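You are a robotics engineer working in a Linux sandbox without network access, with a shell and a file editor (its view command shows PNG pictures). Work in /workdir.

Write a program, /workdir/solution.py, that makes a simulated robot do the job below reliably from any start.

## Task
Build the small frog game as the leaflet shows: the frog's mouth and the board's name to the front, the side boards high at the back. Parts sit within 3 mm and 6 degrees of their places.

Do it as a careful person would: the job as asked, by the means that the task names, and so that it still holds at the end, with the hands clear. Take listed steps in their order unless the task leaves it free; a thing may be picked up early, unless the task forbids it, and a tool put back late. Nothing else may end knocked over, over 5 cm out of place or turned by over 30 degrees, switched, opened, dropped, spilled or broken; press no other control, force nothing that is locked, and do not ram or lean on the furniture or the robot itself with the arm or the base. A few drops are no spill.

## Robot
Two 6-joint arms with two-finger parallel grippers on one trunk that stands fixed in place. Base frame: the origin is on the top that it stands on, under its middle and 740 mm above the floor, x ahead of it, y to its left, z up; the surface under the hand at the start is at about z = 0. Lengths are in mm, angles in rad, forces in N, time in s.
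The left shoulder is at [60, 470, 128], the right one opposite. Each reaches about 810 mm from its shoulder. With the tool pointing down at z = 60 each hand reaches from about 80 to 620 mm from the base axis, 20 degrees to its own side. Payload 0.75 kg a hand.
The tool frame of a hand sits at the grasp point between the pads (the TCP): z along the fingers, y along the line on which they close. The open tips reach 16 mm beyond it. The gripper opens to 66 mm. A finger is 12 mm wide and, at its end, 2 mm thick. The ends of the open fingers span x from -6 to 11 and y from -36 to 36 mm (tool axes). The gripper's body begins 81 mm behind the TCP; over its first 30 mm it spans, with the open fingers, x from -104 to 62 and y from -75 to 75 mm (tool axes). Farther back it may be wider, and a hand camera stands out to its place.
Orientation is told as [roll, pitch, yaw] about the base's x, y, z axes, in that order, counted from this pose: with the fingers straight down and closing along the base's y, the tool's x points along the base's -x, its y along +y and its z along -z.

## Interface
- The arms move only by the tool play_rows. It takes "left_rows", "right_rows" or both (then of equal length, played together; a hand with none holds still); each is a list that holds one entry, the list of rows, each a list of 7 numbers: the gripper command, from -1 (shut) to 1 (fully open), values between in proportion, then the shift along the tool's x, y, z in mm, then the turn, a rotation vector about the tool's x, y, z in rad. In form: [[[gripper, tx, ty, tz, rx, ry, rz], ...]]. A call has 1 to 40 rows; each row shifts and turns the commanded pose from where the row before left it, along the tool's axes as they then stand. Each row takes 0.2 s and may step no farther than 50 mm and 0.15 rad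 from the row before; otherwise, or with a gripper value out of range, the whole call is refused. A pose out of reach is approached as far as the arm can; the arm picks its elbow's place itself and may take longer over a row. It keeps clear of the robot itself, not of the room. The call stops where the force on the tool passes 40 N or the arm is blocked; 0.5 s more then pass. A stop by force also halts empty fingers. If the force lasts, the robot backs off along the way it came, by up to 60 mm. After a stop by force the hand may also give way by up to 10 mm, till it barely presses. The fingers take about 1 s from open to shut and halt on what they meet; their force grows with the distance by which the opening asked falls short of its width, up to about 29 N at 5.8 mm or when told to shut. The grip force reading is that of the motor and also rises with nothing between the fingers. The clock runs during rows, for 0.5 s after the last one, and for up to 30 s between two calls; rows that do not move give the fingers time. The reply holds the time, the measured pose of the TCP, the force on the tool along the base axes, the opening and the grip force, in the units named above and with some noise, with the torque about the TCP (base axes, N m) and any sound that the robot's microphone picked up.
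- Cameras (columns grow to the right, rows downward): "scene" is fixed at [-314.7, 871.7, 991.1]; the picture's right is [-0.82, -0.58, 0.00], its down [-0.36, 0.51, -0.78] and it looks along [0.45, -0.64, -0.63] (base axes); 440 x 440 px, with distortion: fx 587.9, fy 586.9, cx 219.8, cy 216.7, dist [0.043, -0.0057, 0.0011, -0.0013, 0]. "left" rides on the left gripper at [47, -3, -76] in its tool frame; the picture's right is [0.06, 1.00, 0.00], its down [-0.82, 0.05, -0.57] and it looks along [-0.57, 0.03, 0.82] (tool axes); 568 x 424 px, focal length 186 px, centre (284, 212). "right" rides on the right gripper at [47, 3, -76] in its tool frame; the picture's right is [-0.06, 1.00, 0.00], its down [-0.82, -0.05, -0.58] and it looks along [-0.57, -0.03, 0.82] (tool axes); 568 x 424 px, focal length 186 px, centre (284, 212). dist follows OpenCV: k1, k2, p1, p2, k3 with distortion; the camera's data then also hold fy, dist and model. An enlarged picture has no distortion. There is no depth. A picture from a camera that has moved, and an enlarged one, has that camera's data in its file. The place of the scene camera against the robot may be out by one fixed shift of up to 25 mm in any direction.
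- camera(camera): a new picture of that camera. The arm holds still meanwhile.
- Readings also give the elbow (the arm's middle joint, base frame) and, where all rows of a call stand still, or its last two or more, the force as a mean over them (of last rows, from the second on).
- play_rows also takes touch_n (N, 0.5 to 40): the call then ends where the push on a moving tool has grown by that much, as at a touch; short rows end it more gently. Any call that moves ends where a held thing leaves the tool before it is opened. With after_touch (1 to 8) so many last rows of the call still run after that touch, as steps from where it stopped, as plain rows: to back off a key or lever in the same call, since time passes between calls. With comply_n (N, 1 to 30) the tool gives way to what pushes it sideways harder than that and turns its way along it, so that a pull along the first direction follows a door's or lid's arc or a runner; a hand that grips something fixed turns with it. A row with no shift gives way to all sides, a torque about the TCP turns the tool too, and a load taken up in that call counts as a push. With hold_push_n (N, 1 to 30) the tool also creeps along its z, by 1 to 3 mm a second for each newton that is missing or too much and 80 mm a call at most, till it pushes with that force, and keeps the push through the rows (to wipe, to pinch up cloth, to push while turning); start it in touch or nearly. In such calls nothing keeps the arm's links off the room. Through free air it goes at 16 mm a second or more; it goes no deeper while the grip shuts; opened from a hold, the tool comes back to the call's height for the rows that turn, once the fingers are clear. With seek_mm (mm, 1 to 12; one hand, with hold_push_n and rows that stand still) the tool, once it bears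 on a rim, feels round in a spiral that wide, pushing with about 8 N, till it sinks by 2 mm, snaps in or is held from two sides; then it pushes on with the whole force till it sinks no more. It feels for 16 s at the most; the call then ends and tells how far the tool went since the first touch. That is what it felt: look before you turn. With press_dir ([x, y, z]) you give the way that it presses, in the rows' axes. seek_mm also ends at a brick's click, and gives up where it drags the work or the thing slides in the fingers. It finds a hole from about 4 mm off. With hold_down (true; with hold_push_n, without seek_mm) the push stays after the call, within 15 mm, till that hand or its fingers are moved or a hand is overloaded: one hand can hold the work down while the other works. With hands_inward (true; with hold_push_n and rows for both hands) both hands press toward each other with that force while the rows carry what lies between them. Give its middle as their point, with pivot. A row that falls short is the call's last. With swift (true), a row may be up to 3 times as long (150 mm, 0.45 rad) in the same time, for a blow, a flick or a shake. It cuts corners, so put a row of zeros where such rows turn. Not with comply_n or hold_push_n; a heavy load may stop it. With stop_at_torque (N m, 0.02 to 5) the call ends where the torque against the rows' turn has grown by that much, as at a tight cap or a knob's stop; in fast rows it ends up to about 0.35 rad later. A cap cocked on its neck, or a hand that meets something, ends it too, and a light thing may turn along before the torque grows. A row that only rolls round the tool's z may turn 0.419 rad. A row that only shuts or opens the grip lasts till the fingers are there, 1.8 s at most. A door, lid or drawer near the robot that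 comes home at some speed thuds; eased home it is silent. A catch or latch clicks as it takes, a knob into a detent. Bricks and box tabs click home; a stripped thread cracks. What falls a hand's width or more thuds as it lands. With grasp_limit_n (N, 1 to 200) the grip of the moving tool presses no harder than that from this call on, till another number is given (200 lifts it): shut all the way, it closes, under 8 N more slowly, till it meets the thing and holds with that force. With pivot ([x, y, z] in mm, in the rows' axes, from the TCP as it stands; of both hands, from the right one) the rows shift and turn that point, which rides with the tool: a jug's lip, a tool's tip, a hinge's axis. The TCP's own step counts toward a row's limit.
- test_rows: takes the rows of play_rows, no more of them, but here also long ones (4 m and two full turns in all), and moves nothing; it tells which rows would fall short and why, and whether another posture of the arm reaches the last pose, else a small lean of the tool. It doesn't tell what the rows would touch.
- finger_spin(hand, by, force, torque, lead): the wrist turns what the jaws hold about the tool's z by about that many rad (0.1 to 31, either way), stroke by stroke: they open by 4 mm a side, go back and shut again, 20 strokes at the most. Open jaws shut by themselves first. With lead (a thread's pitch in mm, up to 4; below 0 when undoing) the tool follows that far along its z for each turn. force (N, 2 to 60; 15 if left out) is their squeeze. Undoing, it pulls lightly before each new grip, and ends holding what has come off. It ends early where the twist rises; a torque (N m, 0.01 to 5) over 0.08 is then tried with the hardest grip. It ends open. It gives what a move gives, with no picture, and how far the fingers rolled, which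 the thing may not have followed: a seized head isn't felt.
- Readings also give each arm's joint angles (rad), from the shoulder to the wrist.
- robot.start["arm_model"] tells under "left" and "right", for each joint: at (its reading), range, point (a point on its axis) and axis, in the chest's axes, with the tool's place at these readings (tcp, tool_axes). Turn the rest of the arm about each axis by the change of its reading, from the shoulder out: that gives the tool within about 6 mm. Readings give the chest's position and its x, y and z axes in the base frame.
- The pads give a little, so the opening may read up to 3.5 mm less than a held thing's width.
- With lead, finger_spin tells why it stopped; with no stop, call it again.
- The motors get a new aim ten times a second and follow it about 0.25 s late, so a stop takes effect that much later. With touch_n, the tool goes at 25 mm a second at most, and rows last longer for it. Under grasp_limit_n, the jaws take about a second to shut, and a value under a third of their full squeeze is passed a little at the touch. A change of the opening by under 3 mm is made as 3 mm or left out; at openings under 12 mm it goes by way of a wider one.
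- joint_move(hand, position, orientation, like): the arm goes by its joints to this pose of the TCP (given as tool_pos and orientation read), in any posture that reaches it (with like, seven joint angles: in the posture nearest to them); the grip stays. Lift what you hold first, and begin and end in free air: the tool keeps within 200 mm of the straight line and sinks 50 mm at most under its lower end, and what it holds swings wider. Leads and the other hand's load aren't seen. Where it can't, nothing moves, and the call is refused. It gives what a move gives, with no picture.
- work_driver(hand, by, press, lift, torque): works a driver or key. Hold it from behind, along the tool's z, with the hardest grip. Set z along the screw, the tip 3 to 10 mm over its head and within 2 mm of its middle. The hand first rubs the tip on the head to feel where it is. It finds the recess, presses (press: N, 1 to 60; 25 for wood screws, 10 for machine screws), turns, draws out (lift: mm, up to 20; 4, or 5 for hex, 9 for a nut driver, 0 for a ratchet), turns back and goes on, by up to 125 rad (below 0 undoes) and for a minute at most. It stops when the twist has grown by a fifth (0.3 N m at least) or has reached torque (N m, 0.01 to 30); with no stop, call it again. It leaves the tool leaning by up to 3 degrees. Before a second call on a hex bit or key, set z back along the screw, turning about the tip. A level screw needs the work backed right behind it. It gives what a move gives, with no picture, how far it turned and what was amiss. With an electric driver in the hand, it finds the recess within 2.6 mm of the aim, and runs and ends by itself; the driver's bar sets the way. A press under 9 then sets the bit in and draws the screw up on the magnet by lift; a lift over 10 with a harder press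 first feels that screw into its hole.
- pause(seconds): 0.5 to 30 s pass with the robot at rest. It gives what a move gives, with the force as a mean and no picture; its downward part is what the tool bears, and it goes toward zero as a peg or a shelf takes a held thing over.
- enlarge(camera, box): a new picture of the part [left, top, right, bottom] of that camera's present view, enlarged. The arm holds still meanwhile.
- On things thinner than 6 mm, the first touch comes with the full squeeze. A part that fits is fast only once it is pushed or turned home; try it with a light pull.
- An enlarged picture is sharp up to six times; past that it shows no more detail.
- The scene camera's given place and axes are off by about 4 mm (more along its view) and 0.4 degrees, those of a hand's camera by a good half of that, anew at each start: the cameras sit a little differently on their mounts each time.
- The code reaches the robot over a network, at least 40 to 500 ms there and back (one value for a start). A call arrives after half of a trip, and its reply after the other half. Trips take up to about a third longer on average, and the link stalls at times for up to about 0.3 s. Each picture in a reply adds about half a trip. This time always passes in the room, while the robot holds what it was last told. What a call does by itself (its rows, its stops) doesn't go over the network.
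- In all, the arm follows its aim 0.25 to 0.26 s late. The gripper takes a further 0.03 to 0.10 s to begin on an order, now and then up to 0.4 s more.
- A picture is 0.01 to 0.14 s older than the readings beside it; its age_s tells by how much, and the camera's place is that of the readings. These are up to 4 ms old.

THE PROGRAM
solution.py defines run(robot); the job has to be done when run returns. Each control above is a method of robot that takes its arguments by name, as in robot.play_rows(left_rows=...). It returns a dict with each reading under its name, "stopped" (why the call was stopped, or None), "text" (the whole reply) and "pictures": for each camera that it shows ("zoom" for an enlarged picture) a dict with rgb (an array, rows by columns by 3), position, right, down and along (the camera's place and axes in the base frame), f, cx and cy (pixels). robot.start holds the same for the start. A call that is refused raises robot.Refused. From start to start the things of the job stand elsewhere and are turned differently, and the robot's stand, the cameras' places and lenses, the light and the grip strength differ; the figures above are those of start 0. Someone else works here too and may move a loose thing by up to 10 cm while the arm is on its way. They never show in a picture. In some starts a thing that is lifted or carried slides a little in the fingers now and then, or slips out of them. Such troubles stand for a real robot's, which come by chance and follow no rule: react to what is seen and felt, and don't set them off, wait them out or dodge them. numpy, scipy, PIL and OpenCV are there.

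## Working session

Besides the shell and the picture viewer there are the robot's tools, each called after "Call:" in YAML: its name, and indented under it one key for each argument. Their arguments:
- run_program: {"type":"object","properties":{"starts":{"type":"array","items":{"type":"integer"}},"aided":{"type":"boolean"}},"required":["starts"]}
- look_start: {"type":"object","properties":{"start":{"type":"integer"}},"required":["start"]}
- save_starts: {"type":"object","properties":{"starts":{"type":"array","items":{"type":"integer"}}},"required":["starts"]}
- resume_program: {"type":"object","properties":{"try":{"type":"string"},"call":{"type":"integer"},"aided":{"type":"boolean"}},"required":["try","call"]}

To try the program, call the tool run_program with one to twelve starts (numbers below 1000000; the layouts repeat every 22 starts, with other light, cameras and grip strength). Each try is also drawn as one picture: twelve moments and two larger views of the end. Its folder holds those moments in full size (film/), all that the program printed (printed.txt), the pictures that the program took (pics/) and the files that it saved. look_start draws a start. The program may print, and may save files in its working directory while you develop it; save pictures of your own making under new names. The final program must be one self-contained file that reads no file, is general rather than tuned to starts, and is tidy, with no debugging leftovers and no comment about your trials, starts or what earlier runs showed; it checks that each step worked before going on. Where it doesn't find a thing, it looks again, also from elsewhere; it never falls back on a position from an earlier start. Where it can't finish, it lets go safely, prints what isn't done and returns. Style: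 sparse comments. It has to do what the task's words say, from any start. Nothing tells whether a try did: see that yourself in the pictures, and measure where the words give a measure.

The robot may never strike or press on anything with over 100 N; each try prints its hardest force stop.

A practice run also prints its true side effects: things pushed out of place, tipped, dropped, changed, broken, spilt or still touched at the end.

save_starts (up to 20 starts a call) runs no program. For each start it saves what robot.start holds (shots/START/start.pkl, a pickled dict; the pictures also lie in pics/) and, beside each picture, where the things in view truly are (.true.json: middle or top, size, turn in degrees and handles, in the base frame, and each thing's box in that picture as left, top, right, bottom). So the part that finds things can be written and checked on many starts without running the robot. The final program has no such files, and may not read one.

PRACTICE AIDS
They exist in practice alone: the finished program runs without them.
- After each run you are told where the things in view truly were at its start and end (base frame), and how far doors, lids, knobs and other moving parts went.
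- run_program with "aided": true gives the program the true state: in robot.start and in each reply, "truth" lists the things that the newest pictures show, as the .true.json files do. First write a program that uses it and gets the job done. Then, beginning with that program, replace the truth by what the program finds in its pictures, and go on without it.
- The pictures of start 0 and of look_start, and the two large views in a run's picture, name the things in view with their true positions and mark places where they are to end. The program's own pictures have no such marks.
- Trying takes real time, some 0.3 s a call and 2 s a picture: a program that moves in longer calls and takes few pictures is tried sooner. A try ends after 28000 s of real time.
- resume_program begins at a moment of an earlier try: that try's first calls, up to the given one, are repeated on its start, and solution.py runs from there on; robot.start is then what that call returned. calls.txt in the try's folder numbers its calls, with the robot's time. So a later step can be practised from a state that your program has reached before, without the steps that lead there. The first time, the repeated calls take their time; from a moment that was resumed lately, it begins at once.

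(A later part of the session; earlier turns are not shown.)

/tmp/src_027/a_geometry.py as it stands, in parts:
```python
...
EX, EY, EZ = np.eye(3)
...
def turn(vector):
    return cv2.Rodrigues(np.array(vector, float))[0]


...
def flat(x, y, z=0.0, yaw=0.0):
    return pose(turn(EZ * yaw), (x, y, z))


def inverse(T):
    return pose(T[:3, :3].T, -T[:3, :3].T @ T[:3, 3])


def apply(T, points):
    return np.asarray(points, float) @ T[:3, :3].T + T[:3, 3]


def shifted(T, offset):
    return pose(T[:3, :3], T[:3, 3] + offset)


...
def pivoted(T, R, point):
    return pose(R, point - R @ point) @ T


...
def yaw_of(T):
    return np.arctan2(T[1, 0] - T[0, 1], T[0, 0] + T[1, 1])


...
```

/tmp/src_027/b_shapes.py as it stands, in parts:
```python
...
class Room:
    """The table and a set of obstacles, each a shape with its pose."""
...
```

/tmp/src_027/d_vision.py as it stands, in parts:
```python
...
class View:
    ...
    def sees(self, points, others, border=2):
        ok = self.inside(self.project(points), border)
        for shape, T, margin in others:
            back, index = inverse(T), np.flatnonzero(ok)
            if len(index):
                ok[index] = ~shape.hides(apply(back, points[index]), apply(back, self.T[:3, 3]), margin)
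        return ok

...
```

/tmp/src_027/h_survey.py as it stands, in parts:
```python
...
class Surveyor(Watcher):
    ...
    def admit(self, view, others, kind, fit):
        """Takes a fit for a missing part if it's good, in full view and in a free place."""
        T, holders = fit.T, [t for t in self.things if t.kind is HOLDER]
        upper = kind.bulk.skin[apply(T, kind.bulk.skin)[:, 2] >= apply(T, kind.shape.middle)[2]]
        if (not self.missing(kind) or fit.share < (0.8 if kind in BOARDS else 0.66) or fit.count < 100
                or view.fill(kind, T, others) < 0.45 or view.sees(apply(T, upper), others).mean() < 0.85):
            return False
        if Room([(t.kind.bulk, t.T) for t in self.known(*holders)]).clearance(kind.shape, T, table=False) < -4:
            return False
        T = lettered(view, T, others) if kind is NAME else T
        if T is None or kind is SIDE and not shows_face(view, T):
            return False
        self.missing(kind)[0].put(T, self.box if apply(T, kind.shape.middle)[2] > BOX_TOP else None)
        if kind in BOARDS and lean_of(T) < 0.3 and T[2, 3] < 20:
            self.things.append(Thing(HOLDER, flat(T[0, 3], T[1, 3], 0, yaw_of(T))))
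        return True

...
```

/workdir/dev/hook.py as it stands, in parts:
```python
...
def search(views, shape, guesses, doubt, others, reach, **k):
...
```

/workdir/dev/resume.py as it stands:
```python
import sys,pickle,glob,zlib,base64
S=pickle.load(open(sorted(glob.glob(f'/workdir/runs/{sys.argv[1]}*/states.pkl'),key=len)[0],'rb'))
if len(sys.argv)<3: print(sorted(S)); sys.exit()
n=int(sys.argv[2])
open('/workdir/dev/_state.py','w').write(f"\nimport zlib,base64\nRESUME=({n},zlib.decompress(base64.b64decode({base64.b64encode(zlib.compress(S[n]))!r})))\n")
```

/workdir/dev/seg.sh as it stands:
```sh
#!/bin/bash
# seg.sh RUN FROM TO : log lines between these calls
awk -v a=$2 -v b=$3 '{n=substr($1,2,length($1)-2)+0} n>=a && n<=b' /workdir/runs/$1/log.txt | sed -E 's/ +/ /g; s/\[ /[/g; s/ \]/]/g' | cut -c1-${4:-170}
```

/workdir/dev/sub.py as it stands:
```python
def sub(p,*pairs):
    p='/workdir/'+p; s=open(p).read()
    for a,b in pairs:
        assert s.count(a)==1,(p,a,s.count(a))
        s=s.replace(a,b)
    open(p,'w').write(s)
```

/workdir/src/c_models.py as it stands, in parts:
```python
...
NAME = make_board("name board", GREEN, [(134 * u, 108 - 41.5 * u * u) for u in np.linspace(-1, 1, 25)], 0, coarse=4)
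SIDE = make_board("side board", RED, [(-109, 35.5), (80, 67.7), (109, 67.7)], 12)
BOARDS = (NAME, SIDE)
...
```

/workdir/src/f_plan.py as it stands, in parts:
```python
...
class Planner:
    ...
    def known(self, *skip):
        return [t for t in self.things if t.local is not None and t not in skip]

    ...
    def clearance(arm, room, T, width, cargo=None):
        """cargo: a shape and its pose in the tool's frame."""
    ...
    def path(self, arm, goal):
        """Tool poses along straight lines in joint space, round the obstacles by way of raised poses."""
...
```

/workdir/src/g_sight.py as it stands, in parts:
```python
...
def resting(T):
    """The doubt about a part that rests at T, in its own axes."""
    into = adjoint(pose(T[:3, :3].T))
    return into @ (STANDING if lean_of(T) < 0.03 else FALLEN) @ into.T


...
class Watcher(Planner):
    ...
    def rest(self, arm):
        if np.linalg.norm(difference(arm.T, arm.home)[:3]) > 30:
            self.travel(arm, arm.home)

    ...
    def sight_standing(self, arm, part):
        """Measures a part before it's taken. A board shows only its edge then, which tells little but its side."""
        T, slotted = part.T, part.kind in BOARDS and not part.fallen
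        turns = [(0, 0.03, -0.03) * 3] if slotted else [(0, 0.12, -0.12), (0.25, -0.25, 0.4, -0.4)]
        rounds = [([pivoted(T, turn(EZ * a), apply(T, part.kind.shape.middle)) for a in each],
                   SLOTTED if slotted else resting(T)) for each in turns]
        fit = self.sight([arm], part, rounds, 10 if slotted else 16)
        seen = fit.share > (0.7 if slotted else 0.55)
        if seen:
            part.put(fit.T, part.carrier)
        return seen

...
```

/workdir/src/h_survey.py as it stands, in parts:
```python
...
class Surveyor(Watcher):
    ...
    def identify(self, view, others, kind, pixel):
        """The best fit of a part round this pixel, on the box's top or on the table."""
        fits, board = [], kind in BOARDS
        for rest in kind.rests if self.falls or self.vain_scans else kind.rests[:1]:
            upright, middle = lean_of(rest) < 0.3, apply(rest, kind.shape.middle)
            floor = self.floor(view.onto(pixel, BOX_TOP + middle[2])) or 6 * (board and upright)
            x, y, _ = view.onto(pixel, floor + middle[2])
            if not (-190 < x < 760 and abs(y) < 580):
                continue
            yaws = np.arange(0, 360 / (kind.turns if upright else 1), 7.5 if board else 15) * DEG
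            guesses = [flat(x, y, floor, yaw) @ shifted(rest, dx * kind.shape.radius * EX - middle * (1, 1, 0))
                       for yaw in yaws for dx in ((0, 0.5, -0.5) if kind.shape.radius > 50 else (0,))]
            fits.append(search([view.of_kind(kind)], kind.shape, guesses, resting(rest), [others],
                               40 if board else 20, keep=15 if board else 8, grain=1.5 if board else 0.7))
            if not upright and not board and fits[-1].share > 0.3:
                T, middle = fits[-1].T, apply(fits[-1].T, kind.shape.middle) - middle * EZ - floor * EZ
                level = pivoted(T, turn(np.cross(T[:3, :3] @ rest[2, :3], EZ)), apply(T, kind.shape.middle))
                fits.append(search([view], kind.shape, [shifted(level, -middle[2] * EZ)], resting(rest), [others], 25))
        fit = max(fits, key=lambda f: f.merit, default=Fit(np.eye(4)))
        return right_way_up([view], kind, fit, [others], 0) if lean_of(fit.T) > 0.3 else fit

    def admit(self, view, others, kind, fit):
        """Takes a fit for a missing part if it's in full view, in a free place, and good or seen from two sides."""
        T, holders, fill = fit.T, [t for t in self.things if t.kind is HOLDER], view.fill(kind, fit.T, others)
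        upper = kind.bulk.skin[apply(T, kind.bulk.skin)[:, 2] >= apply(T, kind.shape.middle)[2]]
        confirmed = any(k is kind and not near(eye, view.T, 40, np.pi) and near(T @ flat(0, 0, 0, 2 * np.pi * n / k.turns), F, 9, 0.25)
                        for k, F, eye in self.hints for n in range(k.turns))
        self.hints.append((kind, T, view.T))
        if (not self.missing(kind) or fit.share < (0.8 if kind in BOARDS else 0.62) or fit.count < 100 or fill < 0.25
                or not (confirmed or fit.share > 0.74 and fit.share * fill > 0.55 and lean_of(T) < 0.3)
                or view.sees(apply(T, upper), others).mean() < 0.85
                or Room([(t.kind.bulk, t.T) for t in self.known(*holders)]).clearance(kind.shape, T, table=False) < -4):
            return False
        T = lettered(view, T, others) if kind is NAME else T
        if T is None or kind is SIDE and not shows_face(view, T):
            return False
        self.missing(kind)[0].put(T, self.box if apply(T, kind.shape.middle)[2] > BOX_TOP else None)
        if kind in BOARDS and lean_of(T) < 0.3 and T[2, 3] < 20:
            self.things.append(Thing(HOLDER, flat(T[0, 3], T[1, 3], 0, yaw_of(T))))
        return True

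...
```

```bash
cd /workdir && python - <<'E'
import sys; sys.path.insert(0,'dev')
from sub import sub
sub('src/g_sight.py',
("seen = fit.share > (0.7 if slotted else 0.55)","seen = fit.share > {SIDE: 0.7, NAME: 0.5}.get(part.kind, 0.55)"))
sub('src/h_survey.py',
("""                or view.sees(apply(T, upper), others).mean() < 0.85
                or Room([(t.kind.bulk, t.T) for t in self.known(*holders)]).clearance(kind.shape, T, table=False) < -4):
            return False
""","""                or view.sees(apply(T, upper), others).mean() < 0.85):
            return False
        for other in self.known(*holders):
            gap = Room([(other.kind.bulk, other.T)]).clearance(kind.shape, T, table=False)
            if gap < (0 if kind in BOARDS and other.kind in BOARDS else -4):
                return False
"""),
("""            if not upright and not board and fits[-1].share > 0.3:
                T, middle = fits[-1].T, apply(fits[-1].T, kind.shape.middle) - middle * EZ - floor * EZ
                level = pivoted(T, turn(np.cross(T[:3, :3] @ rest[2, :3], EZ)), apply(T, kind.shape.middle))
                fits.append(search([view], kind.shape, [shifted(level, -middle[2] * EZ)], resting(rest), [others], 25))
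""","""            if not upright and not board and fits[-1].share > 0.3:
                x, y, _ = apply(fits[-1].T, kind.shape.middle)
                level = flat(x, y, floor, yaw_of(fits[-1].T @ inverse(rest))) @ centred
                fits.append(search([view], kind.shape, [level], resting(rest), [others], 25))
"""),
("""            guesses = [flat(x, y, floor, yaw) @ shifted(rest, dx * kind.shape.radius * EX - middle * (1, 1, 0))
""","""            centred = shifted(rest, -middle * (1, 1, 0))
            guesses = [flat(x, y, floor, yaw) @ shifted(centred, dx * kind.shape.radius * EX)
"""))
E
cat /tmp/t_p.py | head -30; python /tmp/t_p.py 2>&1 | tail -12; dev/build.sh dev
```

```text
import sys; sys.path.insert(0,'/workdir/dev')
from lib import *
L=runlog('036_start22'); W=state('036_start22',342); W.falls=True
ims=[]
for i in (104,105,106):
    v,oth=unpack(L[i]['views'][0])
    px=W.patches(v,oth,POST.tint,14)
    print(i,px[:4], [v.onto(p,13) for p in px[:2]])
    f=W.identify(v,oth,POST,px[0]); print(f.share,f.count,v.fill(POST,f.T,oth),apply(f.T,POST.shape.middle),lean_of(f.T))
    ims.append(draw(v,[(POST.shape,f.T)],oth,s=1))
    ims.append(np.dstack([(v.likeness(POST.tint)*255).astype(np.uint8)]*3))
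    best=None
    for yaw in np.arange(0,360,5):
        T=flat(233,-327,0,yaw*DEG)@shifted(POST.rests[1],-apply(POST.rests[1],POST.shape.middle)*(1,1,0))
        g=refine([v],POST.shape,T,resting(T),[oth],(6,4,3,2,2),T)
        if best is None or g.merit>best.merit: best=g
    print(' true',best.share,best.count,v.fill(POST,best.T,oth),apply(best.T,POST.shape.middle))
sheet(ims,'a.png',2)
104 [array([457.5, 157.5]), array([117.5, 317.5])] [array([ 250.48, -339.95,   13.  ]), array([370.99, -92.42,  13.  ])]
0.881752 295 0.41715726 [ 234.7  -325.03   12.3 ] 1.5635616601215139
 true 0.8857792 295 0.41562888 [ 234.73 -325.02   12.41]
105 [array([333.5, 153.5])] [array([ 244.04, -341.05,   13.  ])]
0.9103091 365 0.47128156 [ 234.73 -325.06   13.87] 1.6077726981934062
 true 0.9225512 341 0.47261852 [ 234.65 -325.04   13.72]
106 [array([297.5, 113.5]), array([305.5, 245.5])] [array([ 262.47, -320.73,   13.  ]), array([ 216.61, -341.57,   13.  ])]
0.77775747 330 0.396037 [ 235.23 -324.71   13.48] 1.5831695616933759
 true 0.6699327 279 0.35069993 [ 235.49 -327.68    8.67]
dev 2077 lines
```

Call:
run_program:
  starts: [23,24,25,30,36,38,39,41,44,48,49,59]
  aided: true

```text
start 23: the program ran to its end; ended at 1461 s after 670 calls; force stops 0; side effects: none; picture: runs/038_start23/film.png
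truly, at the start (base frame, mm): frog game box middle [325.0, 11.0, 44.0], turned -88.0 degrees; grooved corner post middle [387.0, -355.0, 35.0], turned 136.0 degrees; grooved corner post middle [347.0, -492.0, 35.0], turned -84.0 degrees; grooved corner post middle [529.0, -267.0, 35.0], turned 89.0 degrees; grooved corner post middle [299.0, -321.0, 35.0], turned 130.0 degrees; green name board middle [280.0, 364.0, 60.0], turned 1.0 degrees; red side board middle [281.0, 316.0, 40.0], turned 1.0 degrees; red side board middle [282.0, 268.0, 40.0], turned 1.0 degrees; green iron frog middle [184.0, -271.0, 30.0], turned -66.0 degrees; black mill stand middle [375.0, -244.0, 22.0], turned -91.0 degrees; brass paddle wheel middle [439.0, -421.0, 15.0], turned -26.0 degrees; black iron bridge middle [187.0, -422.0, 19.0], turned 138.0 degrees; black iron bridge middle [140.0, -111.0, 19.0], turned 107.0 degrees; frog game leaflet middle [610.0, 69.0, 133.0], turned -85.0 degrees; wooden board holder middle [281.0, 316.0, 10.0], turned -89.0 degrees
truly, at the end (base frame, mm): frog game box middle [325.0, 11.0, 44.0], turned -88.0 degrees; grooved corner post middle [211.0, -135.0, 105.0], turned 90.0 degrees; grooved corner post middle [204.0, 150.0, 105.0], turned 89.0 degrees; grooved corner post middle [447.0, -129.0, 105.0], turned -179.0 degrees; green name board middle [443.0, 13.0, 124.0], turned -89.0 degrees; red side board middle [330.0, -132.0, 104.0], turned 2.0 degrees; red side board middle [323.0, 153.0, 104.0], turned 2.0 degrees; green iron frog middle [334.0, 11.0, 100.0], turned -88.0 degrees; black mill stand middle [260.0, 9.0, 92.0], turned 92.0 degrees; brass paddle wheel middle [259.0, 7.0, 103.0], turned 92.0 degrees; black iron bridge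 middle [268.0, -83.0, 89.0], turned 91.0 degrees; black iron bridge middle [263.0, 101.0, 89.0], turned 91.0 degrees; wooden board holder middle [280.0, 319.0, 10.0], turned -88.0 degrees
the box isn't where it was
stopped in row 11 (right hand): the held thing left the tool; the commanded pose is now the measured one
the post has slipped out of the hand
stopped in row 33 (right hand): the held thing left the tool; the commanded pose is now the measured one
the post has slipped out of the hand
stopped in row 15 (right hand): the held thing left the tool; the commanded pose is now the measured one
the post has slipped out of the hand
the post has moved
stopped in row 8 (left hand): the held thing left the tool; the commanded pose is now the measured one
the name board has slipped out of the hand
the frog game is built
calls 670 pics 209 real 1893 cpu 313

start 24: the program ran to its end; ended at 467 s after 232 calls; force stops 0; side effects: fg bridge1 is still touched; picture: runs/038_start24/film.png
truly, at the start (base frame, mm): frog game box middle [347.0, 50.0, 44.0], turned -91.0 degrees; grooved corner post middle [451.0, -190.0, 35.0], turned -124.0 degrees; grooved corner post middle [107.0, -227.0, 35.0], turned 47.0 degrees; grooved corner post middle [295.0, -276.0, 35.0], turned 41.0 degrees; grooved corner post middle [451.0, -267.0, 35.0], turned 22.0 degrees; green name board middle [299.0, 413.0, 60.0], turned -15.0 degrees; red side board middle [287.0, 366.0, 40.0], turned -15.0 degrees; red side board middle [275.0, 320.0, 40.0], turned -15.0 degrees; green iron frog middle [292.0, -178.0, 30.0], turned -77.0 degrees; black mill stand middle [334.0, -423.0, 22.0], turned 5.0 degrees; brass paddle wheel middle [172.0, -361.0, 15.0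], turned 105.0 degrees; black iron bridge middle [386.0, -309.0, 19.0], turned -142.0 degrees; black iron bridge middle [142.0, -66.0, 19.0], turned 114.0 degrees; frog game leaflet middle [652.0, 120.0, 133.0], turned -87.0 degrees; wooden board holder middle [287.0, 366.0, 10.0], turned -105.0 degrees
truly, at the end (base frame, mm): frog game box middle [347.0, 50.0, 44.0], turned -91.0 degrees; grooved corner post middle [451.0, -190.0, 35.0], turned -124.0 degrees; grooved corner post middle [107.0, -227.0, 35.0], turned 47.0 degrees; grooved corner post middle [295.0, -276.0, 35.0], turned 41.0 degrees; grooved corner post middle [451.0, -267.0, 35.0], turned 22.0 degrees; green name board middle [299.0, 413.0, 60.0], turned -15.0 degrees; red side board middle [287.0, 366.0, 40.0], turned -15.0 degrees; red side board middle [275.0, 320.0, 40.0], turned -15.0 degrees; green iron frog middle [356.0, 51.0, 100.0], turned -90.0 degrees; black mill stand middle [283.0, 50.0, 92.0], turned 89.0 degrees; brass paddle wheel middle [283.0, 50.0, 103.0], turned -91.0 degrees; black iron bridge middle [386.0, -309.0, 19.0], turned -142.0 degrees; black iron bridge middle [287.0, 143.0, 116.0], turned 89.0 degrees; wooden board holder middle [287.0, 366.0, 10.0], turned -105.0 degrees; frog game leaflet middle [652.0, 120.0, 133.0], turned -87.0 degrees
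the bridge has shifted in the hand
no way to bring the bridge to its seat
no way to bring the bridge to its seat
no way to bring the bridge to its seat
no way to bring the bridge to its seat
no way to bring the bridge to its seat
no way to bring the bridge to its seat
no way to bring the bridge to its seat
no way to bring the bridge to its seat
no way to bring the bridge to its seat
no way to bring the bridge to its seat
no way to bring the bridge to its seat
no way to bring the bridge to its seat
no way to bring the bridge to its seat
no way to bring the bridge to its seat
no way to bring the bridge to its seat
no way to bring the bridge to its seat
no way to bring the bridge to its seat
no way to bring the bridge to its seat
no way to bring the bridge to its seat

not in place: 2 x bridge, 4 x post, 1 x name board, 2 x side board
calls 232 pics 57 real 798 cpu 124

start 25: the program ran to its end; ended at 1058 s after 516 calls; force stops 0; side effects: none; picture: runs/038_start25/film.png
truly, at the start (base frame, mm): frog game box middle [273.0, 43.0, 44.0], turned -85.0 degrees; grooved corner post middle [197.0, -290.0, 35.0], turned -144.0 degrees; grooved corner post middle [263.0, -316.0, 35.0], turned -144.0 degrees; grooved corner post middle [320.0, -393.0, 35.0], turned 98.0 degrees; grooved corner post middle [374.0, -258.0, 35.0], turned -175.0 degrees; green name board middle [235.0, 356.0, 60.0], turned 0.0 degrees; red side board middle [234.0, 308.0, 40.0], turned 0.0 degrees; red side board middle [234.0, 260.0, 40.0], turned 0.0 degrees; green iron frog middle [59.0, -122.0, 30.0], turned -65.0 degrees; black mill stand middle [1.0, -284.0, 22.0], turned -51.0 degrees; brass paddle wheel middle [248.0, -453.0, 15.0], turned -160.0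 degrees; black iron bridge middle [175.0, -383.0, 19.0], turned -12.0 degrees; black iron bridge middle [212.0, -225.0, 19.0], turned 178.0 degrees; wooden board holder middle [234.0, 308.0, 10.0], turned -90.0 degrees
truly, at the end (base frame, mm): frog game box middle [273.0, 43.0, 44.0], turned -85.0 degrees; grooved corner post middle [402.0, -89.0, 105.0], turned -85.0 degrees; grooved corner post middle [167.0, -110.0, 105.0], turned -175.0 degrees; grooved corner post middle [379.0, 196.0, 105.0], turned 5.0 degrees; grooved corner post middle [144.0, 176.0, 105.0], turned -175.0 degrees; green name board middle [390.0, 54.0, 124.0], turned -85.0 degrees; red side board middle [284.0, -99.0, 104.0], turned 5.0 degrees; red side board middle [262.0, 186.0, 104.0], turned 5.0 degrees; green iron frog middle [281.0, 43.0, 100.0], turned -85.0 degrees; black mill stand middle [208.0, 37.0, 92.0], turned 95.0 degrees; brass paddle wheel middle [209.0, 38.0, 103.0], turned 95.0 degrees; black iron bridge middle [221.0, -53.0, 89.0], turned -85.0 degrees; black iron bridge middle [205.0, 130.0, 89.0], turned -85.0 degrees; wooden board holder middle [234.0, 313.0, 10.0], turned -90.0 degrees
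the bridge has shifted in the hand
the bridge has shifted in the hand
the frog game is built
calls 516 pics 166 real 1616 cpu 219

start 30: the program ran to its end; ended at 1448 s after 563 calls; force stops 0; side effects: none; picture: runs/038_start30/film.png
truly, at the start (base frame, mm): frog game box middle [357.0, 25.0, 44.0], turned -92.0 degrees; grooved corner post middle [283.0, -358.0, 35.0], turned -77.0 degrees; grooved corner post middle [122.0, -166.0, 35.0], turned -45.0 degrees; grooved corner post middle [541.0, -458.0, 35.0], turned -52.0 degrees; grooved corner post middle [464.0, -480.0, 35.0], turned 136.0 degrees; green name board middle [300.0, 350.0, 60.0], turned -20.0 degrees; red side board middle [284.0, 305.0, 40.0], turned -20.0 degrees; red side board middle [267.0, 260.0, 40.0], turned -20.0 degrees; green iron frog middle [323.0, -262.0, 30.0], turned -105.0 degrees; black mill stand middle [410.0, -292.0, 22.0], turned 93.0 degrees; brass paddle wheel middle [175.0, -308.0, 15.0], turned 13.0 degrees; black iron bridge middle [221.0, -412.0, 19.0], turned -54.0 degrees; black iron bridge middle [493.0, -265.0, 19.0], turned -2.0 degrees; frog game leaflet middle [645.0, 108.0, 133.0], turned -89.0 degrees; wooden board holder middle [284.0, 305.0, 10.0], turned -110.0 degrees
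truly, at the end (base frame, mm): frog game box middle [357.0, 25.0, 44.0], turned -92.0 degrees; grooved corner post middle [245.0, 173.0, 105.0], turned 87.0 degrees; grooved corner post middle [481.0, 163.0, 105.0], turned -91.0 degrees; grooved corner post middle [233.0, -112.0, 105.0], turned -91.0 degrees; grooved corner post middle [469.0, -122.0, 105.0], turned 179.0 degrees; green name board middle [476.0, 21.0, 124.0], turned -92.0 degrees; red side board middle [350.0, -116.0, 104.0], turned -2.0 degrees; red side board middle [363.0, 167.0, 104.0], turned -2.0 degrees; green iron frog middle [365.0, 26.0, 100.0], turned -92.0 degrees; black mill stand middle [291.0, 29.0, 92.0], turned 88.0 degrees; brass paddle wheel middle [291.0, 28.0, 103.0], turned -92.0 degrees; black iron bridge middle [293.0, -64.0, 89.0], turned -92.0 degrees; black iron bridge middle [300.0, 120.0, 89.0], turned 87.0 degrees; wooden board holder middle [284.0, 305.0, 10.0], turned -110.0 degrees
stopped in row 12 (right hand): the held thing left the tool; the commanded pose is now the measured one
the mill stand has slipped out of the hand
the frog game is built
calls 563 pics 184 real 2060 cpu 355

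start 36: the program ran to its end; ended at 1320 s after 555 calls; force stops 0; side effects: none; picture: runs/038_start36/film.png
truly, at the start (base frame, mm): frog game box middle [318.0, 60.0, 44.0], turned 87.0 degrees; grooved corner post middle [93.0, -250.0, 35.0], turned 23.0 degrees; grooved corner post middle [356.0, -257.0, 35.0], turned 144.0 degrees; grooved corner post middle [356.0, -422.0, 35.0], turned 117.0 degrees; grooved corner post middle [101.0, -167.0, 35.0], turned 63.0 degrees; green name board middle [361.0, 398.0, 60.0], turned 2.0 degrees; red side board middle [362.0, 350.0, 40.0], turned 2.0 degrees; red side board middle [364.0, 302.0, 40.0], turned 2.0 degrees; green iron frog middle [231.0, -196.0, 30.0], turned -92.0 degrees; black mill stand middle [256.0, -410.0, 22.0], turned 78.0 degrees; brass paddle wheel middle [335.0, -349.0, 15.0], turned -62.0 degrees; black iron bridge middle [255.0, -300.0, 19.0], turned -118.0 degrees; black iron bridge middle [449.0, -233.0, 19.0], turned 79.0 degrees; frog game leaflet middle [637.0, 156.0, 133.0], turned -97.0 degrees; wooden board holder middle [362.0, 350.0, 10.0], turned -88.0 degrees
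truly, at the end (base frame, mm): frog game box middle [318.0, 60.0, 44.0], turned 87.0 degrees; grooved corner post middle [207.0, 208.0, 105.0], turned 176.0 degrees; grooved corner post middle [428.0, -88.0, 105.0], turned -96.0 degrees; grooved corner post middle [193.0, -77.0, 105.0], turned 177.0 degrees; grooved corner post middle [442.0, 197.0, 105.0], turned 91.0 degrees; green name board middle [199.0, 64.0, 124.0], turned 87.0 degrees; red side board middle [311.0, -82.0, 104.0], turned 178.0 degrees; red side board middle [324.0, 202.0, 104.0], turned 177.0 degrees; green iron frog middle [310.0, 61.0, 100.0], turned 87.0 degrees; black mill stand middle [383.0, 57.0, 92.0], turned -92.0 degrees; brass paddle wheel middle [384.0, 57.0, 103.0], turned -92.0 degrees; black iron bridge middle [382.0, 149.0, 89.0], turned -92.0 degrees; black iron bridge middle [373.0, -34.0, 89.0], turned -93.0 degrees; wooden board holder middle [362.0, 348.0, 10.0], turned -89.0 degrees
the frog game is built
calls 555 pics 167 real 1671 cpu 171

start 38: the program ran to its end; ended at 696 s after 311 calls; force stops 0; side effects: none; picture: runs/038_start38/film.png
truly, at the start (base frame, mm): frog game box middle [306.0, 82.0, 44.0], turned -5.0 degrees; grooved corner post middle [123.0, -127.0, 35.0], turned 104.0 degrees; grooved corner post middle [95.0, -205.0, 35.0], turned 171.0 degrees; grooved corner post middle [547.0, -263.0, 35.0], turned -164.0 degrees; grooved corner post middle [559.0, -203.0, 35.0], turned 133.0 degrees; green name board middle [350.0, 393.0, 60.0], turned -19.0 degrees; red side board middle [334.0, 348.0, 40.0], turned -19.0 degrees; red side board middle [319.0, 302.0, 40.0], turned -19.0 degrees; green iron frog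 middle [257.0, -134.0, 30.0], turned -171.0 degrees; black mill stand middle [395.0, -171.0, 22.0], turned -156.0 degrees; brass paddle wheel middle [389.0, -263.0, 15.0], turned 38.0 degrees; black iron bridge middle [115.0, -267.0, 19.0], turned -154.0 degrees; black iron bridge middle [320.0, -347.0, 19.0], turned 83.0 degrees; wooden board holder middle [334.0, 348.0, 10.0], turned -109.0 degrees; frog game leaflet middle [605.0, 65.0, 133.0], turned -90.0 degrees
truly, at the end (base frame, mm): frog game box middle [306.0, 82.0, 44.0], turned -5.0 degrees; grooved corner post middle [459.0, 187.0, 105.0], turned 175.0 degrees; grooved corner post middle [174.0, 212.0, 105.0], turned -95.0 degrees; grooved corner post middle [547.0, -263.0, 35.0], turned -164.0 degrees; grooved corner post middle [559.0, -203.0, 35.0], turned 133.0 degrees; green name board middle [350.0, 393.0, 60.0], turned -19.0 degrees; red side board middle [334.0, 348.0, 40.0], turned -19.0 degrees; red side board middle [319.0, 302.0, 40.0], turned -19.0 degrees; green iron frog middle [307.0, 91.0, 100.0], turned -5.0 degrees; black mill stand middle [301.0, 18.0, 92.0], turned -5.0 degrees; brass paddle wheel middle [300.0, 18.0, 103.0], turned -5.0 degrees; black iron bridge middle [209.0, 31.0, 89.0], turned -5.0 degrees; black iron bridge middle [393.0, 15.0, 89.0], turned 175.0 degrees; wooden board holder middle [334.0, 348.0, 10.0], turned -109.0 degrees
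the frog won't go in
no way to bring the post to its seat
no way to bring the post to its seat
no way to bring the post to its seat
no way to bring the post to its seat
no way to bring the post to its seat
no way to bring the post to its seat
no way to bring the post to its seat
no way to bring the post to its seat
no way to bring the post to its seat
no way to bring the post to its seat
not in place: 2 x post, 1 x name board, 2 x side board
calls 311 pics 85 real 1003 cpu 138

start 39: the program ran to its end; ended at 1754 s after 799 calls; force stops 0; side effects: none; picture: runs/038_start39/film.png
truly, at the start (base frame, mm): frog game box middle [327.0, 29.0, 44.0], turned -172.0 degrees; grooved corner post middle [293.0, -449.0, 35.0], turned -138.0 degrees; grooved corner post middle [365.0, -211.0, 35.0], turned 17.0 degrees; grooved corner post middle [247.0, -163.0, 35.0], turned 159.0 degrees; grooved corner post middle [226.0, -309.0, 35.0], turned 135.0 degrees; green name board middle [345.0, 360.0, 60.0], turned -1.0 degrees; red side board middle [345.0, 312.0, 40.0], turned -1.0 degrees; red side board middle [344.0, 264.0, 40.0], turned -1.0 degrees; green iron frog middle [220.0, -239.0, 30.0], turned -1.0 degrees; black mill stand middle [349.0, -365.0, 22.0], turned 171.0 degrees; brass paddle wheel middle [369.0, -460.0, 15.0], turned -53.0 degrees; black iron bridge middle [502.0, -415.0, 19.0], turned -13.0 degrees; black iron bridge middle [114.0, -207.0, 19.0], turned -60.0 degrees; wooden board holder middle [345.0, 312.0, 10.0], turned -91.0 degrees; frog game leaflet middle [639.0, 51.0, 133.0], turned -89.0 degrees
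truly, at the end (base frame, mm): frog game box middle [326.0, 29.0, 44.0], turned -172.0 degrees; grooved corner post middle [483.0, -69.0, 105.0], turned 8.0 degrees; grooved corner post middle [452.0, 165.0, 105.0], turned 5.0 degrees; grooved corner post middle [200.0, -107.0, 105.0], turned -83.0 degrees; grooved corner post middle [169.0, 127.0, 105.0], turned 99.0 degrees; green name board middle [342.0, -88.0, 124.0], turned -172.0 degrees; red side board middle [185.0, 10.0, 104.0], turned -82.0 degrees; red side board middle [467.0, 47.0, 104.0], turned -82.0 degrees; green iron frog middle [327.0, 21.0, 100.0], turned -172.0 degrees; black mill stand middle [317.0, 94.0, 92.0], turned -172.0 degrees; brass paddle wheel middle [317.0, 94.0, 103.0], turned 8.0 degrees; black iron bridge middle [227.0, 75.0, 89.0], turned -172.0 degrees; black iron bridge middle [409.0, 101.0, 89.0], turned -172.0 degrees; wooden board holder middle [345.0, 311.0, 10.0], turned -91.0 degrees
the side board won't go in
the side board won't go in
the side board won't go in
the side board won't go in
the side board has shifted in the hand
the side board won't go in
the side board won't go in
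the side board won't go in
the frog game is built
calls 799 pics 250 real 2462 cpu 238

start 41: the program ran to its end; ended at 979 s after 462 calls; force stops 0; side effects: none; picture: runs/038_start41/film.png
truly, at the start (base frame, mm): frog game box middle [226.0, 53.0, 44.0], turned 3.0 degrees; grooved corner post middle [3.0, -168.0, 35.0], turned 172.0 degrees; grooved corner post middle [191.0, -196.0, 35.0], turned 112.0 degrees; grooved corner post middle [284.0, -354.0, 35.0], turned 40.0 degrees; grooved corner post middle [381.0, -215.0, 35.0], turned -111.0 degrees; green name board middle [387.0, 371.0, 60.0], turned -27.0 degrees; red side board middle [365.0, 328.0, 40.0], turned -27.0 degrees; red side board middle [343.0, 285.0, 40.0], turned -27.0 degrees; green iron frog middle [109.0, -153.0, 30.0], turned -61.0 degrees; black mill stand middle [261.0, -251.0, 22.0], turned 71.0 degrees; brass paddle wheel middle [485.0, -231.0, 15.0], turned -84.0 degrees; black iron bridge middle [407.0, -279.0, 19.0], turned -5.0 degrees; black iron bridge middle [166.0, -252.0, 19.0], turned 165.0 degrees; frog game leaflet middle [595.0, 49.0, 133.0], turned -94.0 degrees; wooden board holder middle [365.0, 328.0, 10.0], turned -117.0 degrees
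truly, at the end (base frame, mm): frog game box middle [226.0, 53.0, 44.0], turned 3.0 degrees; grooved corner post middle [363.0, 178.0, 105.0], turned 178.0 degrees; grooved corner post middle [89.0, -71.0, 105.0], turned -88.0 degrees; grooved corner post middle [374.0, -58.0, 105.0], turned -177.0 degrees; grooved corner post middle [78.0, 165.0, 105.0], turned 3.0 degrees; green name board middle [221.0, 171.0, 124.0], turned 3.0 degrees; red side board middle [368.0, 59.0, 104.0], turned 93.0 degrees; red side board middle [84.0, 48.0, 104.0], turned 93.0 degrees; green iron frog middle [226.0, 62.0, 100.0], turned 3.0 degrees; black mill stand middle [230.0, -11.0, 92.0], turned 3.0 degrees; brass paddle wheel middle [230.0, -10.0, 103.0], turned -177.0 degrees; black iron bridge middle [322.0, -2.0, 89.0], turned -177.0 degrees; black iron bridge middle [138.0, -10.0, 89.0], turned -177.0 degrees; wooden board holder middle [364.0, 327.0, 10.0], turned -117.0 degrees
the frog game is built
calls 462 pics 151 real 1387 cpu 149

start 44: the program ran to its end; ended at 1637 s after 759 calls; force stops 0; side effects: fg side1 is still touched; picture: runs/038_start44/film.png
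truly, at the start (base frame, mm): frog game box middle [247.0, 73.0, 44.0], turned -83.0 degrees; grooved corner post middle [391.0, -274.0, 35.0], turned 93.0 degrees; grooved corner post middle [294.0, -349.0, 35.0], turned -101.0 degrees; grooved corner post middle [347.0, -326.0, 35.0], turned 46.0 degrees; grooved corner post middle [49.0, -306.0, 35.0], turned -89.0 degrees; green name board middle [311.0, 398.0, 60.0], turned 20.0 degrees; red side board middle [328.0, 353.0, 40.0], turned 20.0 degrees; red side board middle [344.0, 308.0, 40.0], turned 20.0 degrees; green iron frog middle [303.0, -185.0, 30.0], turned -58.0 degrees; black mill stand middle [467.0, -374.0, 22.0], turned 150.0 degrees; brass paddle wheel middle [477.0, -235.0, 15.0], turned -145.0 degrees; black iron bridge middle [170.0, -218.0, 19.0], turned 119.0 degrees; black iron bridge middle [165.0, -360.0, 19.0], turned 20.0 degrees; wooden board holder middle [328.0, 353.0, 10.0], turned -70.0 degrees; frog game leaflet middle [591.0, 104.0, 133.0], turned -85.0 degrees
truly, at the end (base frame, mm): frog game box middle [247.0, 73.0, 44.0], turned -83.0 degrees; grooved corner post middle [380.0, -55.0, 105.0], turned -173.0 degrees; grooved corner post middle [146.0, -82.0, 105.0], turned -172.0 degrees; grooved corner post middle [347.0, 230.0, 105.0], turned -83.0 degrees; grooved corner post middle [113.0, 201.0, 105.0], turned -175.0 degrees; green name board middle [363.0, 89.0, 124.0], turned -83.0 degrees; red side board middle [229.0, 215.0, 104.0], turned 7.0 degrees; red side board middle [265.0, -66.0, 212.0], turned 7.0 degrees; green iron frog middle [254.0, 74.0, 100.0], turned -83.0 degrees; black mill stand middle [183.0, 66.0, 92.0], turned -83.0 degrees; brass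 paddle wheel middle [182.0, 66.0, 103.0], turned -83.0 degrees; black iron bridge middle [176.0, 158.0, 89.0], turned 97.0 degrees; black iron bridge middle [197.0, -24.0, 89.0], turned -83.0 degrees; wooden board holder middle [328.0, 352.0, 10.0], turned -70.0 degrees; frog game leaflet middle [591.0, 104.0, 133.0], turned -85.0 degrees
the side board has shifted in the hand
the side board won't go in
the side board won't go in
the side board won't go in
the side board won't go in
the side board won't go in
the side board won't go in
the side board has shifted in the hand
no way to bring the side board to its seat
no way to bring the side board to its seat
no way to bring the side board to its seat
no way to bring the side board to its seat
no way to bring the side board to its seat
no way to bring the side board to its seat
no way to bring the side board to its seat
no way to bring the side board to its seat
no way to bring the side board to its seat
no way to bring the side board to its seat
no way to bring the side board to its seat
no way to bring the side board to its seat

not in place: 1 x side board
calls 759 pics 205 real 2532 cpu 202

start 48: the program ran to its end; ended at 1668 s after 692 calls; force stops 0; side effects: none; picture: runs/038_start48/film.png
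truly, at the start (base frame, mm): frog game box middle [278.0, 29.0, 44.0], turned -176.0 degrees; grooved corner post middle [278.0, -348.0, 35.0], turned -50.0 degrees; grooved corner post middle [366.0, -203.0, 35.0], turned 77.0 degrees; grooved corner post middle [404.0, -451.0, 35.0], turned 139.0 degrees; grooved corner post middle [428.0, -170.0, 35.0], turned 176.0 degrees; green name board middle [392.0, 355.0, 60.0], turned -3.0 degrees; red side board middle [389.0, 307.0, 40.0], turned -3.0 degrees; red side board middle [386.0, 259.0, 40.0], turned -3.0 degrees; green iron frog middle [241.0, -248.0, 30.0], turned -115.0 degrees; black mill stand middle [378.0, -301.0, 22.0], turned -147.0 degrees; brass paddle wheel middle [531.0, -455.0, 15.0], turned -108.0 degrees; black iron bridge middle [275.0, -163.0, 19.0], turned -26.0 degrees; black iron bridge middle [215.0, -444.0, 19.0], turned -21.0 degrees; frog game leaflet middle [624.0, -29.0, 133.0], turned -79.0 degrees; wooden board holder middle [389.0, 307.0, 10.0], turned -93.0 degrees
truly, at the end (base frame, mm): frog game box middle [278.0, 29.0, 44.0], turned -176.0 degrees; grooved corner post middle [413.0, 157.0, 105.0], turned 95.0 degrees; grooved corner post middle [128.0, 137.0, 105.0], turned -176.0 degrees; grooved corner post middle [430.0, -79.0, 105.0], turned -86.0 degrees; grooved corner post middle [145.0, -99.0, 105.0], turned 92.0 degrees; green name board middle [287.0, -89.0, 124.0], turned -176.0 degrees; red side board middle [137.0, 20.0, 104.0], turned -86.0 degrees; red side board middle [422.0, 40.0, 104.0], turned -86.0 degrees; green iron frog middle [279.0, 21.0, 100.0], turned -176.0 degrees; black mill stand middle [274.0, 94.0, 92.0], turned 4.0 degrees;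 brass paddle wheel middle [272.0, 95.0, 103.0], turned 4.0 degrees; black iron bridge middle [366.0, 95.0, 89.0], turned 4.0 degrees; black iron bridge middle [183.0, 82.0, 89.0], turned -176.0 degrees; wooden board holder middle [389.0, 310.0, 10.0], turned -93.0 degrees
not found: name board
the post won't go in
the frog game is built
calls 692 pics 224 real 2321 cpu 419

start 49: the program ran to its end; ended at 956 s after 463 calls; force stops 0; side effects: none; picture: runs/038_start49/film.png
truly, at the start (base frame, mm): frog game box middle [301.0, -15.0, 44.0], turned -91.0 degrees; grooved corner post middle [315.0, -252.0, 35.0], turned -70.0 degrees; grooved corner post middle [32.0, -98.0, 35.0], turned -166.0 degrees; grooved corner post middle [414.0, -242.0, 35.0], turned -93.0 degrees; grooved corner post middle [486.0, -233.0, 35.0], turned 150.0 degrees; green name board middle [182.0, 316.0, 60.0], turned 10.0 degrees; red side board middle [191.0, 269.0, 40.0], turned 10.0 degrees; red side board middle [200.0, 222.0, 40.0], turned 10.0 degrees; green iron frog middle [228.0, -246.0, 30.0], turned -109.0 degrees; black mill stand middle [266.0, -455.0, 22.0], turned -83.0 degrees; brass paddle wheel middle [162.0, -347.0, 15.0], turned -66.0 degrees; black iron bridge middle [100.0, -95.0, 19.0], turned -15.0 degrees; black iron bridge middle [349.0, -378.0, 19.0], turned -114.0 degrees; wooden board holder middle [191.0, 269.0, 10.0], turned -80.0 degrees
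truly, at the end (base frame, mm): frog game box middle [301.0, -15.0, 44.0], turned -91.0 degrees; grooved corner post middle [417.0, -160.0, 105.0], turned 179.0 degrees; grooved corner post middle [421.0, 126.0, 105.0], turned -93.0 degrees; grooved corner post middle [185.0, 130.0, 105.0], turned -89.0 degrees; grooved corner post middle [181.0, -156.0, 105.0], turned -4.0 degrees; green name board middle [419.0, -16.0, 124.0], turned -91.0 degrees; red side board middle [300.0, -158.0, 104.0], turned -1.0 degrees; red side board middle [303.0, 129.0, 104.0], turned -1.0 degrees; green iron frog middle [309.0, -16.0, 100.0], turned -91.0 degrees; black mill stand middle [235.0, -14.0, 92.0], turned -91.0 degrees; brass paddle wheel middle [235.0, -12.0, 103.0], turned 89.0 degrees; black iron bridge middle [239.0, -106.0, 89.0], turned 89.0 degrees; black iron bridge middle [242.0, 78.0, 89.0], turned 89.0 degrees; wooden board holder middle [191.0, 271.0, 10.0], turned -80.0 degrees
the frog game is built
calls 463 pics 150 real 1424 cpu 170

start 59: the program ran to its end; ended at 1171 s after 521 calls; force stops 0; side effects: none; picture: runs/038_start59/film.png
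truly, at the start (base frame, mm): frog game box middle [345.0, -36.0, 44.0], turned -93.0 degrees; grooved corner post middle [223.0, -253.0, 35.0], turned -31.0 degrees; grooved corner post middle [188.0, -452.0, 35.0], turned 123.0 degrees; grooved corner post middle [538.0, -419.0, 35.0], turned -126.0 degrees; grooved corner post middle [443.0, -435.0, 35.0], turned 117.0 degrees; green name board middle [268.0, 275.0, 60.0], turned -9.0 degrees; red side board middle [260.0, 228.0, 40.0], turned -9.0 degrees; red side board middle [253.0, 180.0, 40.0], turned -9.0 degrees; green iron frog middle [284.0, -353.0, 30.0], turned -92.0 degrees; black mill stand middle [321.0, -267.0, 22.0], turned -172.0 degrees; brass paddle wheel middle [430.0, -277.0, 15.0], turned -150.0 degrees; black iron bridge middle [204.0, -378.0, 19.0], turned 177.0 degrees; black iron bridge middle [626.0, -284.0, 19.0], turned -95.0 degrees; wooden board holder middle [260.0, 228.0, 10.0], turned -99.0 degrees
truly, at the end (base frame, mm): frog game box middle [344.0, -37.0, 44.0], turned -94.0 degrees; grooved corner post middle [453.0, -188.0, 105.0], turned 176.0 degrees; grooved corner post middle [217.0, -173.0, 105.0], turned -93.0 degrees; grooved corner post middle [471.0, 97.0, 105.0], turned 177.0 degrees; grooved corner post middle [235.0, 113.0, 105.0], turned -97.0 degrees; green name board middle [462.0, -46.0, 124.0], turned -94.0 degrees; red side board middle [336.0, -180.0, 104.0], turned -4.0 degrees; red side board middle [354.0, 104.0, 104.0], turned -4.0 degrees; green iron frog middle [352.0, -38.0, 100.0], turned -94.0 degrees; black mill stand middle [278.0, -34.0, 92.0], turned 86.0 degrees; brass paddle wheel middle [278.0, -33.0, 103.0], turned -94.0 degrees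; black iron bridge middle [278.0, -125.0, 89.0], turned 86.0 degrees; black iron bridge middle [290.0, 59.0, 89.0], turned -94.0 degrees; wooden board holder middle [260.0, 228.0, 10.0], turned -99.0 degrees
the side board won't go in
the frog game is built
calls 521 pics 168 real 1644 cpu 181
```

```bash
cd /workdir; python dev/check.py 038 | cut -c1-95; dev/seg.sh 038_start24 170 200 190
```

```text
038_start23 12 parts; worst shift side 3.1; yaw post -3; tilt wheel 2 | po2.3 po1.5 po1.9 po1.5
038_start24 12 parts; worst shift name 406.1; yaw name 76; tilt wheel 9 | po118.5 po194.2 po209
038_start25 12 parts; worst shift side 1.6; yaw post 0; tilt wheel 3 | po1.0 po0.9 po0.9 po1.3 
038_start30 12 parts; worst shift side 2.8; yaw post -1; tilt wheel 2 | po1.3 po1.3 po2.1 po0.9
038_start36 12 parts; worst shift name 2.5; yaw post 4; tilt wheel 3 | po1.2 po1.0 po0.5 po1.4 
038_start38 12 parts; worst shift side 307.8; yaw side -104; tilt wheel 9 | po0.3 po0.2 po250.9
038_start39 12 parts; worst shift side 2.0; yaw post -3; tilt wheel 4 | po1.5 po1.1 po1.1 po1.5
038_start41 12 parts; worst shift side 2.6; yaw post -5; tilt wheel 3 | po0.5 po1.4 po1.2 po1.9
038_start44 12 parts; worst shift side 104.1; yaw post -2; tilt wheel 9 | po1.6 po1.9 po0.8 po0
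038_start48 12 parts; worst shift side 1.9; yaw post -2; tilt wheel 4 | po0.7 po0.9 po1.1 po1.5
038_start49 12 parts; worst shift wheel 2.1; yaw post -3; tilt wheel 2 | po0.5 po0.5 po0.5 po0.
038_start59 12 parts; worst shift side 2.0; yaw post -3; tilt wheel 2 | po1.3 po1.7 po0.8 po1.5
[172] grip right 54.2 -> 54.2
[172] TROUBLE no way to bring the bridge to its seat t 368
[175] grip right 66.0 -> 66.0
[175] TROUBLE no way to bring the bridge to its seat t 373
[178] grip right 66.0 -> 66.0
[178] TROUBLE no way to bring the bridge to its seat t 377
[181] grip right 66.0 -> 66.0
[181] TROUBLE no way to bring the bridge to its seat t 382
[184] grip right 66.0 -> 66.0
[184] TROUBLE no way to bring the bridge to its seat t 388
[187] grip right 66.0 -> 66.0
[187] TROUBLE no way to bring the bridge to its seat t 393
[190] grip right 66.0 -> 66.0
[190] TROUBLE no way to bring the bridge to its seat t 398
[193] grip right 66.0 -> 66.0
[193] TROUBLE no way to bring the bridge to its seat t 403
[196] grip right 66.0 -> 66.0
[196] TROUBLE no way to bring the bridge to its seat t 408
[199] grip right 66.0 -> 66.0
[199] TROUBLE no way to bring the bridge to its seat t 412
```

```bash
cd /workdir && dev/seg.sh 038_start25 100 300 190 | grep -B7 -A2 "TROUBLE"; grep -E "PLAN|TROUBLE" runs/038_start38/log.txt | cut -c1-140 | head -20
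```

```text
[190] grip right 0 -> 13.1
[192] travel right [216.8 -50.4 139.] off [1. 0.5 -2.2] [0.2 -0.2 -0.2]
[193] #61 sight_box box share 0.96 n 197 moved [0.1 -0.1 0.4] [-0.1 0.1 -0.] | vs truth [-1.3 -3.6 0.4] [-0.1 0.1 -0.4]
[194] #62 sight_held bridge share 0.95 n 84 moved [1.2 -0.9 0.4] [0. -1.4 0.4] | vs truth [2.1 3.6 0.7] [-0.4 -1.6 0.2]
[195] settle 1.2/2.0
[196] #63 sight_box box share 0.99 n 177 moved [-0.1 0.3 0.] [-0. 0.1 -0.] | vs truth [-1.4 -3.3 0.] [-0. 0.1 -0.4]
[197] #64 sight_held bridge share 0.83 n 77 moved [0.5 0. 5.5] [-0.3 -9.3 0.] | vs truth [1.8 4.2 5.9] [-0.4 -9.8 -0.5]
[197] TROUBLE the bridge has shifted in the hand t 433
[199] grip left 66.0 -> 65.9
[200] PLAN bridge right from [217.2 -50.2 95.9] to [216.9 -52.5 70.] tilt 1 cost 2.0 t 437
[201] travel right [215.8 -48.2 132.6] off [0.1 0.5 -0.2] [-0. -0.2 0.3]
[202] #65 sight_box box share 0.97 n 199 moved [-0. -0.1 0.1] [-0. 0. -0.] | vs truth [-1.3 -3.6 0.1] [-0. 0. -0.4]
[203] #66 sight_held bridge share 0.95 n 84 moved [-1.5 0.1 -5.6] [0.3 9.6 0.] | vs truth [-1.8 3.8 5.7] [0.1 9.5 0.3]
[203] TROUBLE the bridge has shifted in the hand t 438
[205] grip left 66.0 -> 65.9
[206] PLAN bridge right from [216.4 -53.8 106.2] to [216.8 -52.5 70.] tilt 11 cost 0.1 t 442
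[52] PLAN frog right from [ 257.2 -135.4    0.2] to [304.9  97.9  70. ] tilt 15 cost 4.2  t 223
[82] TROUBLE the frog won't go in t 307
[85] PLAN frog right from [302.1  97.9  93.7] to [303.9  97.4  70. ] tilt 17 cost 10.0  t 310
[104] PLAN mill stand right from [ 395.2 -167.6   -0.9] to [297.9  21.1  70. ] tilt 0 cost 3.4  t 342
[128] PLAN paddle wheel right from [ 390.2 -258.1    0.7] to [297.6  20.5  87.3] tilt 15 cost 5.3  t 381
[151] PLAN bridge right from [ 319.4 -343.8   -1.4] to [389.9  18.4  70. ] tilt 28 cost 3.9  t 413
[175] PLAN bridge right from [ 115.2 -265.3   -2. ] to [206.4  32.6  70. ] tilt 0 cost 2.2  t 458
[198] PLAN post left from [ 124.  -124.6   -0.2] to [454.5 191.6  70. ] tilt 28 cost 8.4  t 499
[224] PLAN post left from [  94.8 -204.    -0.7] to [169.6 214.3  70. ] tilt 40 cost 10.2  t 550
[249] TROUBLE no way to bring the post to its seat t 594
[255] TROUBLE no way to bring the post to its seat t 607
[261] TROUBLE no way to bring the post to its seat t 616
[267] TROUBLE no way to bring the post to its seat t 624
[273] TROUBLE no way to bring the post to its seat t 632
[279] TROUBLE no way to bring the post to its seat t 640
[285] TROUBLE no way to bring the post to its seat t 648
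[291] TROUBLE no way to bring the post to its seat t 656
[297] TROUBLE no way to bring the post to its seat t 664
[303] TROUBLE no way to bring the post to its seat t 672
```

```bash
cd /workdir && dev/seg.sh 038_start24 146 172 180; tail -n 5 runs/038_start24/log.txt | cut -c1-100; python dev/resume.py 038_start24; python dev/resume.py 038_start38;  python dev/resume.py 038_start44
```

```text
[147] settle 0.9/1.0
[148] lower 18 at [0.1 -0.2 20.] [0.2 0.1 0.2] F [-0.7 0. 0.1] w 25.2
[149] lower 6 at [-0.5 -0.7 7.8] [0.1 0.2 0.1] F [0.4 1.6 1.1] w 25.2
[150] lower -4 at [-0.4 0.1 0.2] [0.2 0.3 0.3] F [-0.5 1. 6.] w 25.2
[152] grip right 42 -> 42.2
[154] #51 sight_box box share 0.94 n 171 moved [-0.1 0.2 0.4] [-0.3 0.1 0.1] | vs truth [1.7 3.6 0.4] [-0.3 0.1 0.6]
[155] #52 inspect paddle wheel share 0.71 n 154 moved [-0.2 1.4 -0.2] [6. -0.1 0.8] | vs truth [1. 3.9 1.1] [6. -0.1 1.3]
[155] inspected paddle wheel off -0.2 turned 6.0 [([283.0, 50.0, 103.0], -91.0, 9)]
[155] PLAN bridge left from [146.6 -66.6 -0.3] to [291.2 140.8 70.] tilt 0 cost 1.0 t 336
[156] travel right [290.2 -470. 270.] off [2.4 -0.8 -6.3] [-0. -1.4 -0.1]
[157] travel left [147.9 -69.1 97.7] off [2.4 -1.6 6.9] [0.2 0.8 0.6]
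[158] #53 sight_standing bridge share 0.90 n 114 moved [-2.7 2.6 1.4] [0.2 0.1 -0.1] | vs truth [-5.2 -1.3 1.1] [0.3 -0. 0.3]
[160] settle 1.2/2.0
[161] settle 0.9/1.5
[162] grip left 0 -> 12.2
[164] travel left [291.2 137.4 138.3] off [0.3 2.2 -7.5] [-0.7 -0.5 -0.1]
[165] #54 sight_box box share 0.99 n 213 moved [0.4 -0.3 0.1] [0. -0.1 0.] | vs truth [2.2 3.1 0.1] [0. -0.1 0.5]
[166] #55 sight_held bridge share 0.82 n 78 moved [-1.1 0. 7.2] [-0.2 -3. 0.1] | vs truth [-2.2 -2.8 -0.7] [-0.7 -2.7 -0.2]
[167] settle 0.8/2.0
[168] #56 sight_box box share 0.96 n 172 moved [0.2 -0.2 -0.1] [-0. 0. -0.] | vs truth [2.1 2.7 -0.1] [-0. 0. 0.5]
[169] #57 sight_held bridge share 0.87 n 67 moved [-0.4 -0.1 5.2] [-1.1 13.7 -0.1] | vs truth [-3.9 -2.4 6.5] [-1. 13.5 -0.3]
[169] TROUBLE the bridge has shifted in the hand t 364
[172] grip right 54.2 -> 54.2
[172] TROUBLE no way to bring the bridge to its seat t 368
[232] END [('frog game box', [347.0, 50.0, 44.0], -91.0, 0), ('grooved corner post', [451.0, -190.0,
[232] left [   29.    -2.     9.   -76.   -10.    12.   715.  1835. -1619.     0.     3.     2.   58
 [  5.5   7.7   8.4   2.    1.9   4.7]]
[232] right [   17.     4.    -6.   -49.    -8.     1.  -337.  1349.  3070.    -1.     1.     1.  -4
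 [ 4.2 11.7 10.4  2.2  2.3  5.1]]
[25, 50, 58, 77, 84, 102, 110, 130, 138, 155, 163, 169, 172, 175, 178, 181, 184, 187, 190, 193, 196, 199, 202, 205, 208, 211, 214, 217, 220, 223, 226, 229]
[25, 52, 62, 82, 85, 104, 112, 128, 135, 151, 158, 175, 182, 198, 207, 224, 233, 249, 253, 255, 259, 261, 265, 267, 271, 273, 277, 279, 283, 285, 289, 291, 295, 297, 301, 303, 307]
[25, 60, 68, 82, 92, 107, 115, 134, 141, 157, 164, 183, 190, 206, 213, 226, 235, 252, 260, 273, 282, 298, 306, 325, 332, 348, 356, 385, 407, 420, 426, 429, 443, 457, 485, 506, 538, 541, 572, 575, 605, 608, 639, 642, 673, 676, 706, 709, 716, 719, 722, 725, 728, 731, 734, 737, 740, 743, 746, 749, 752, 756]
```

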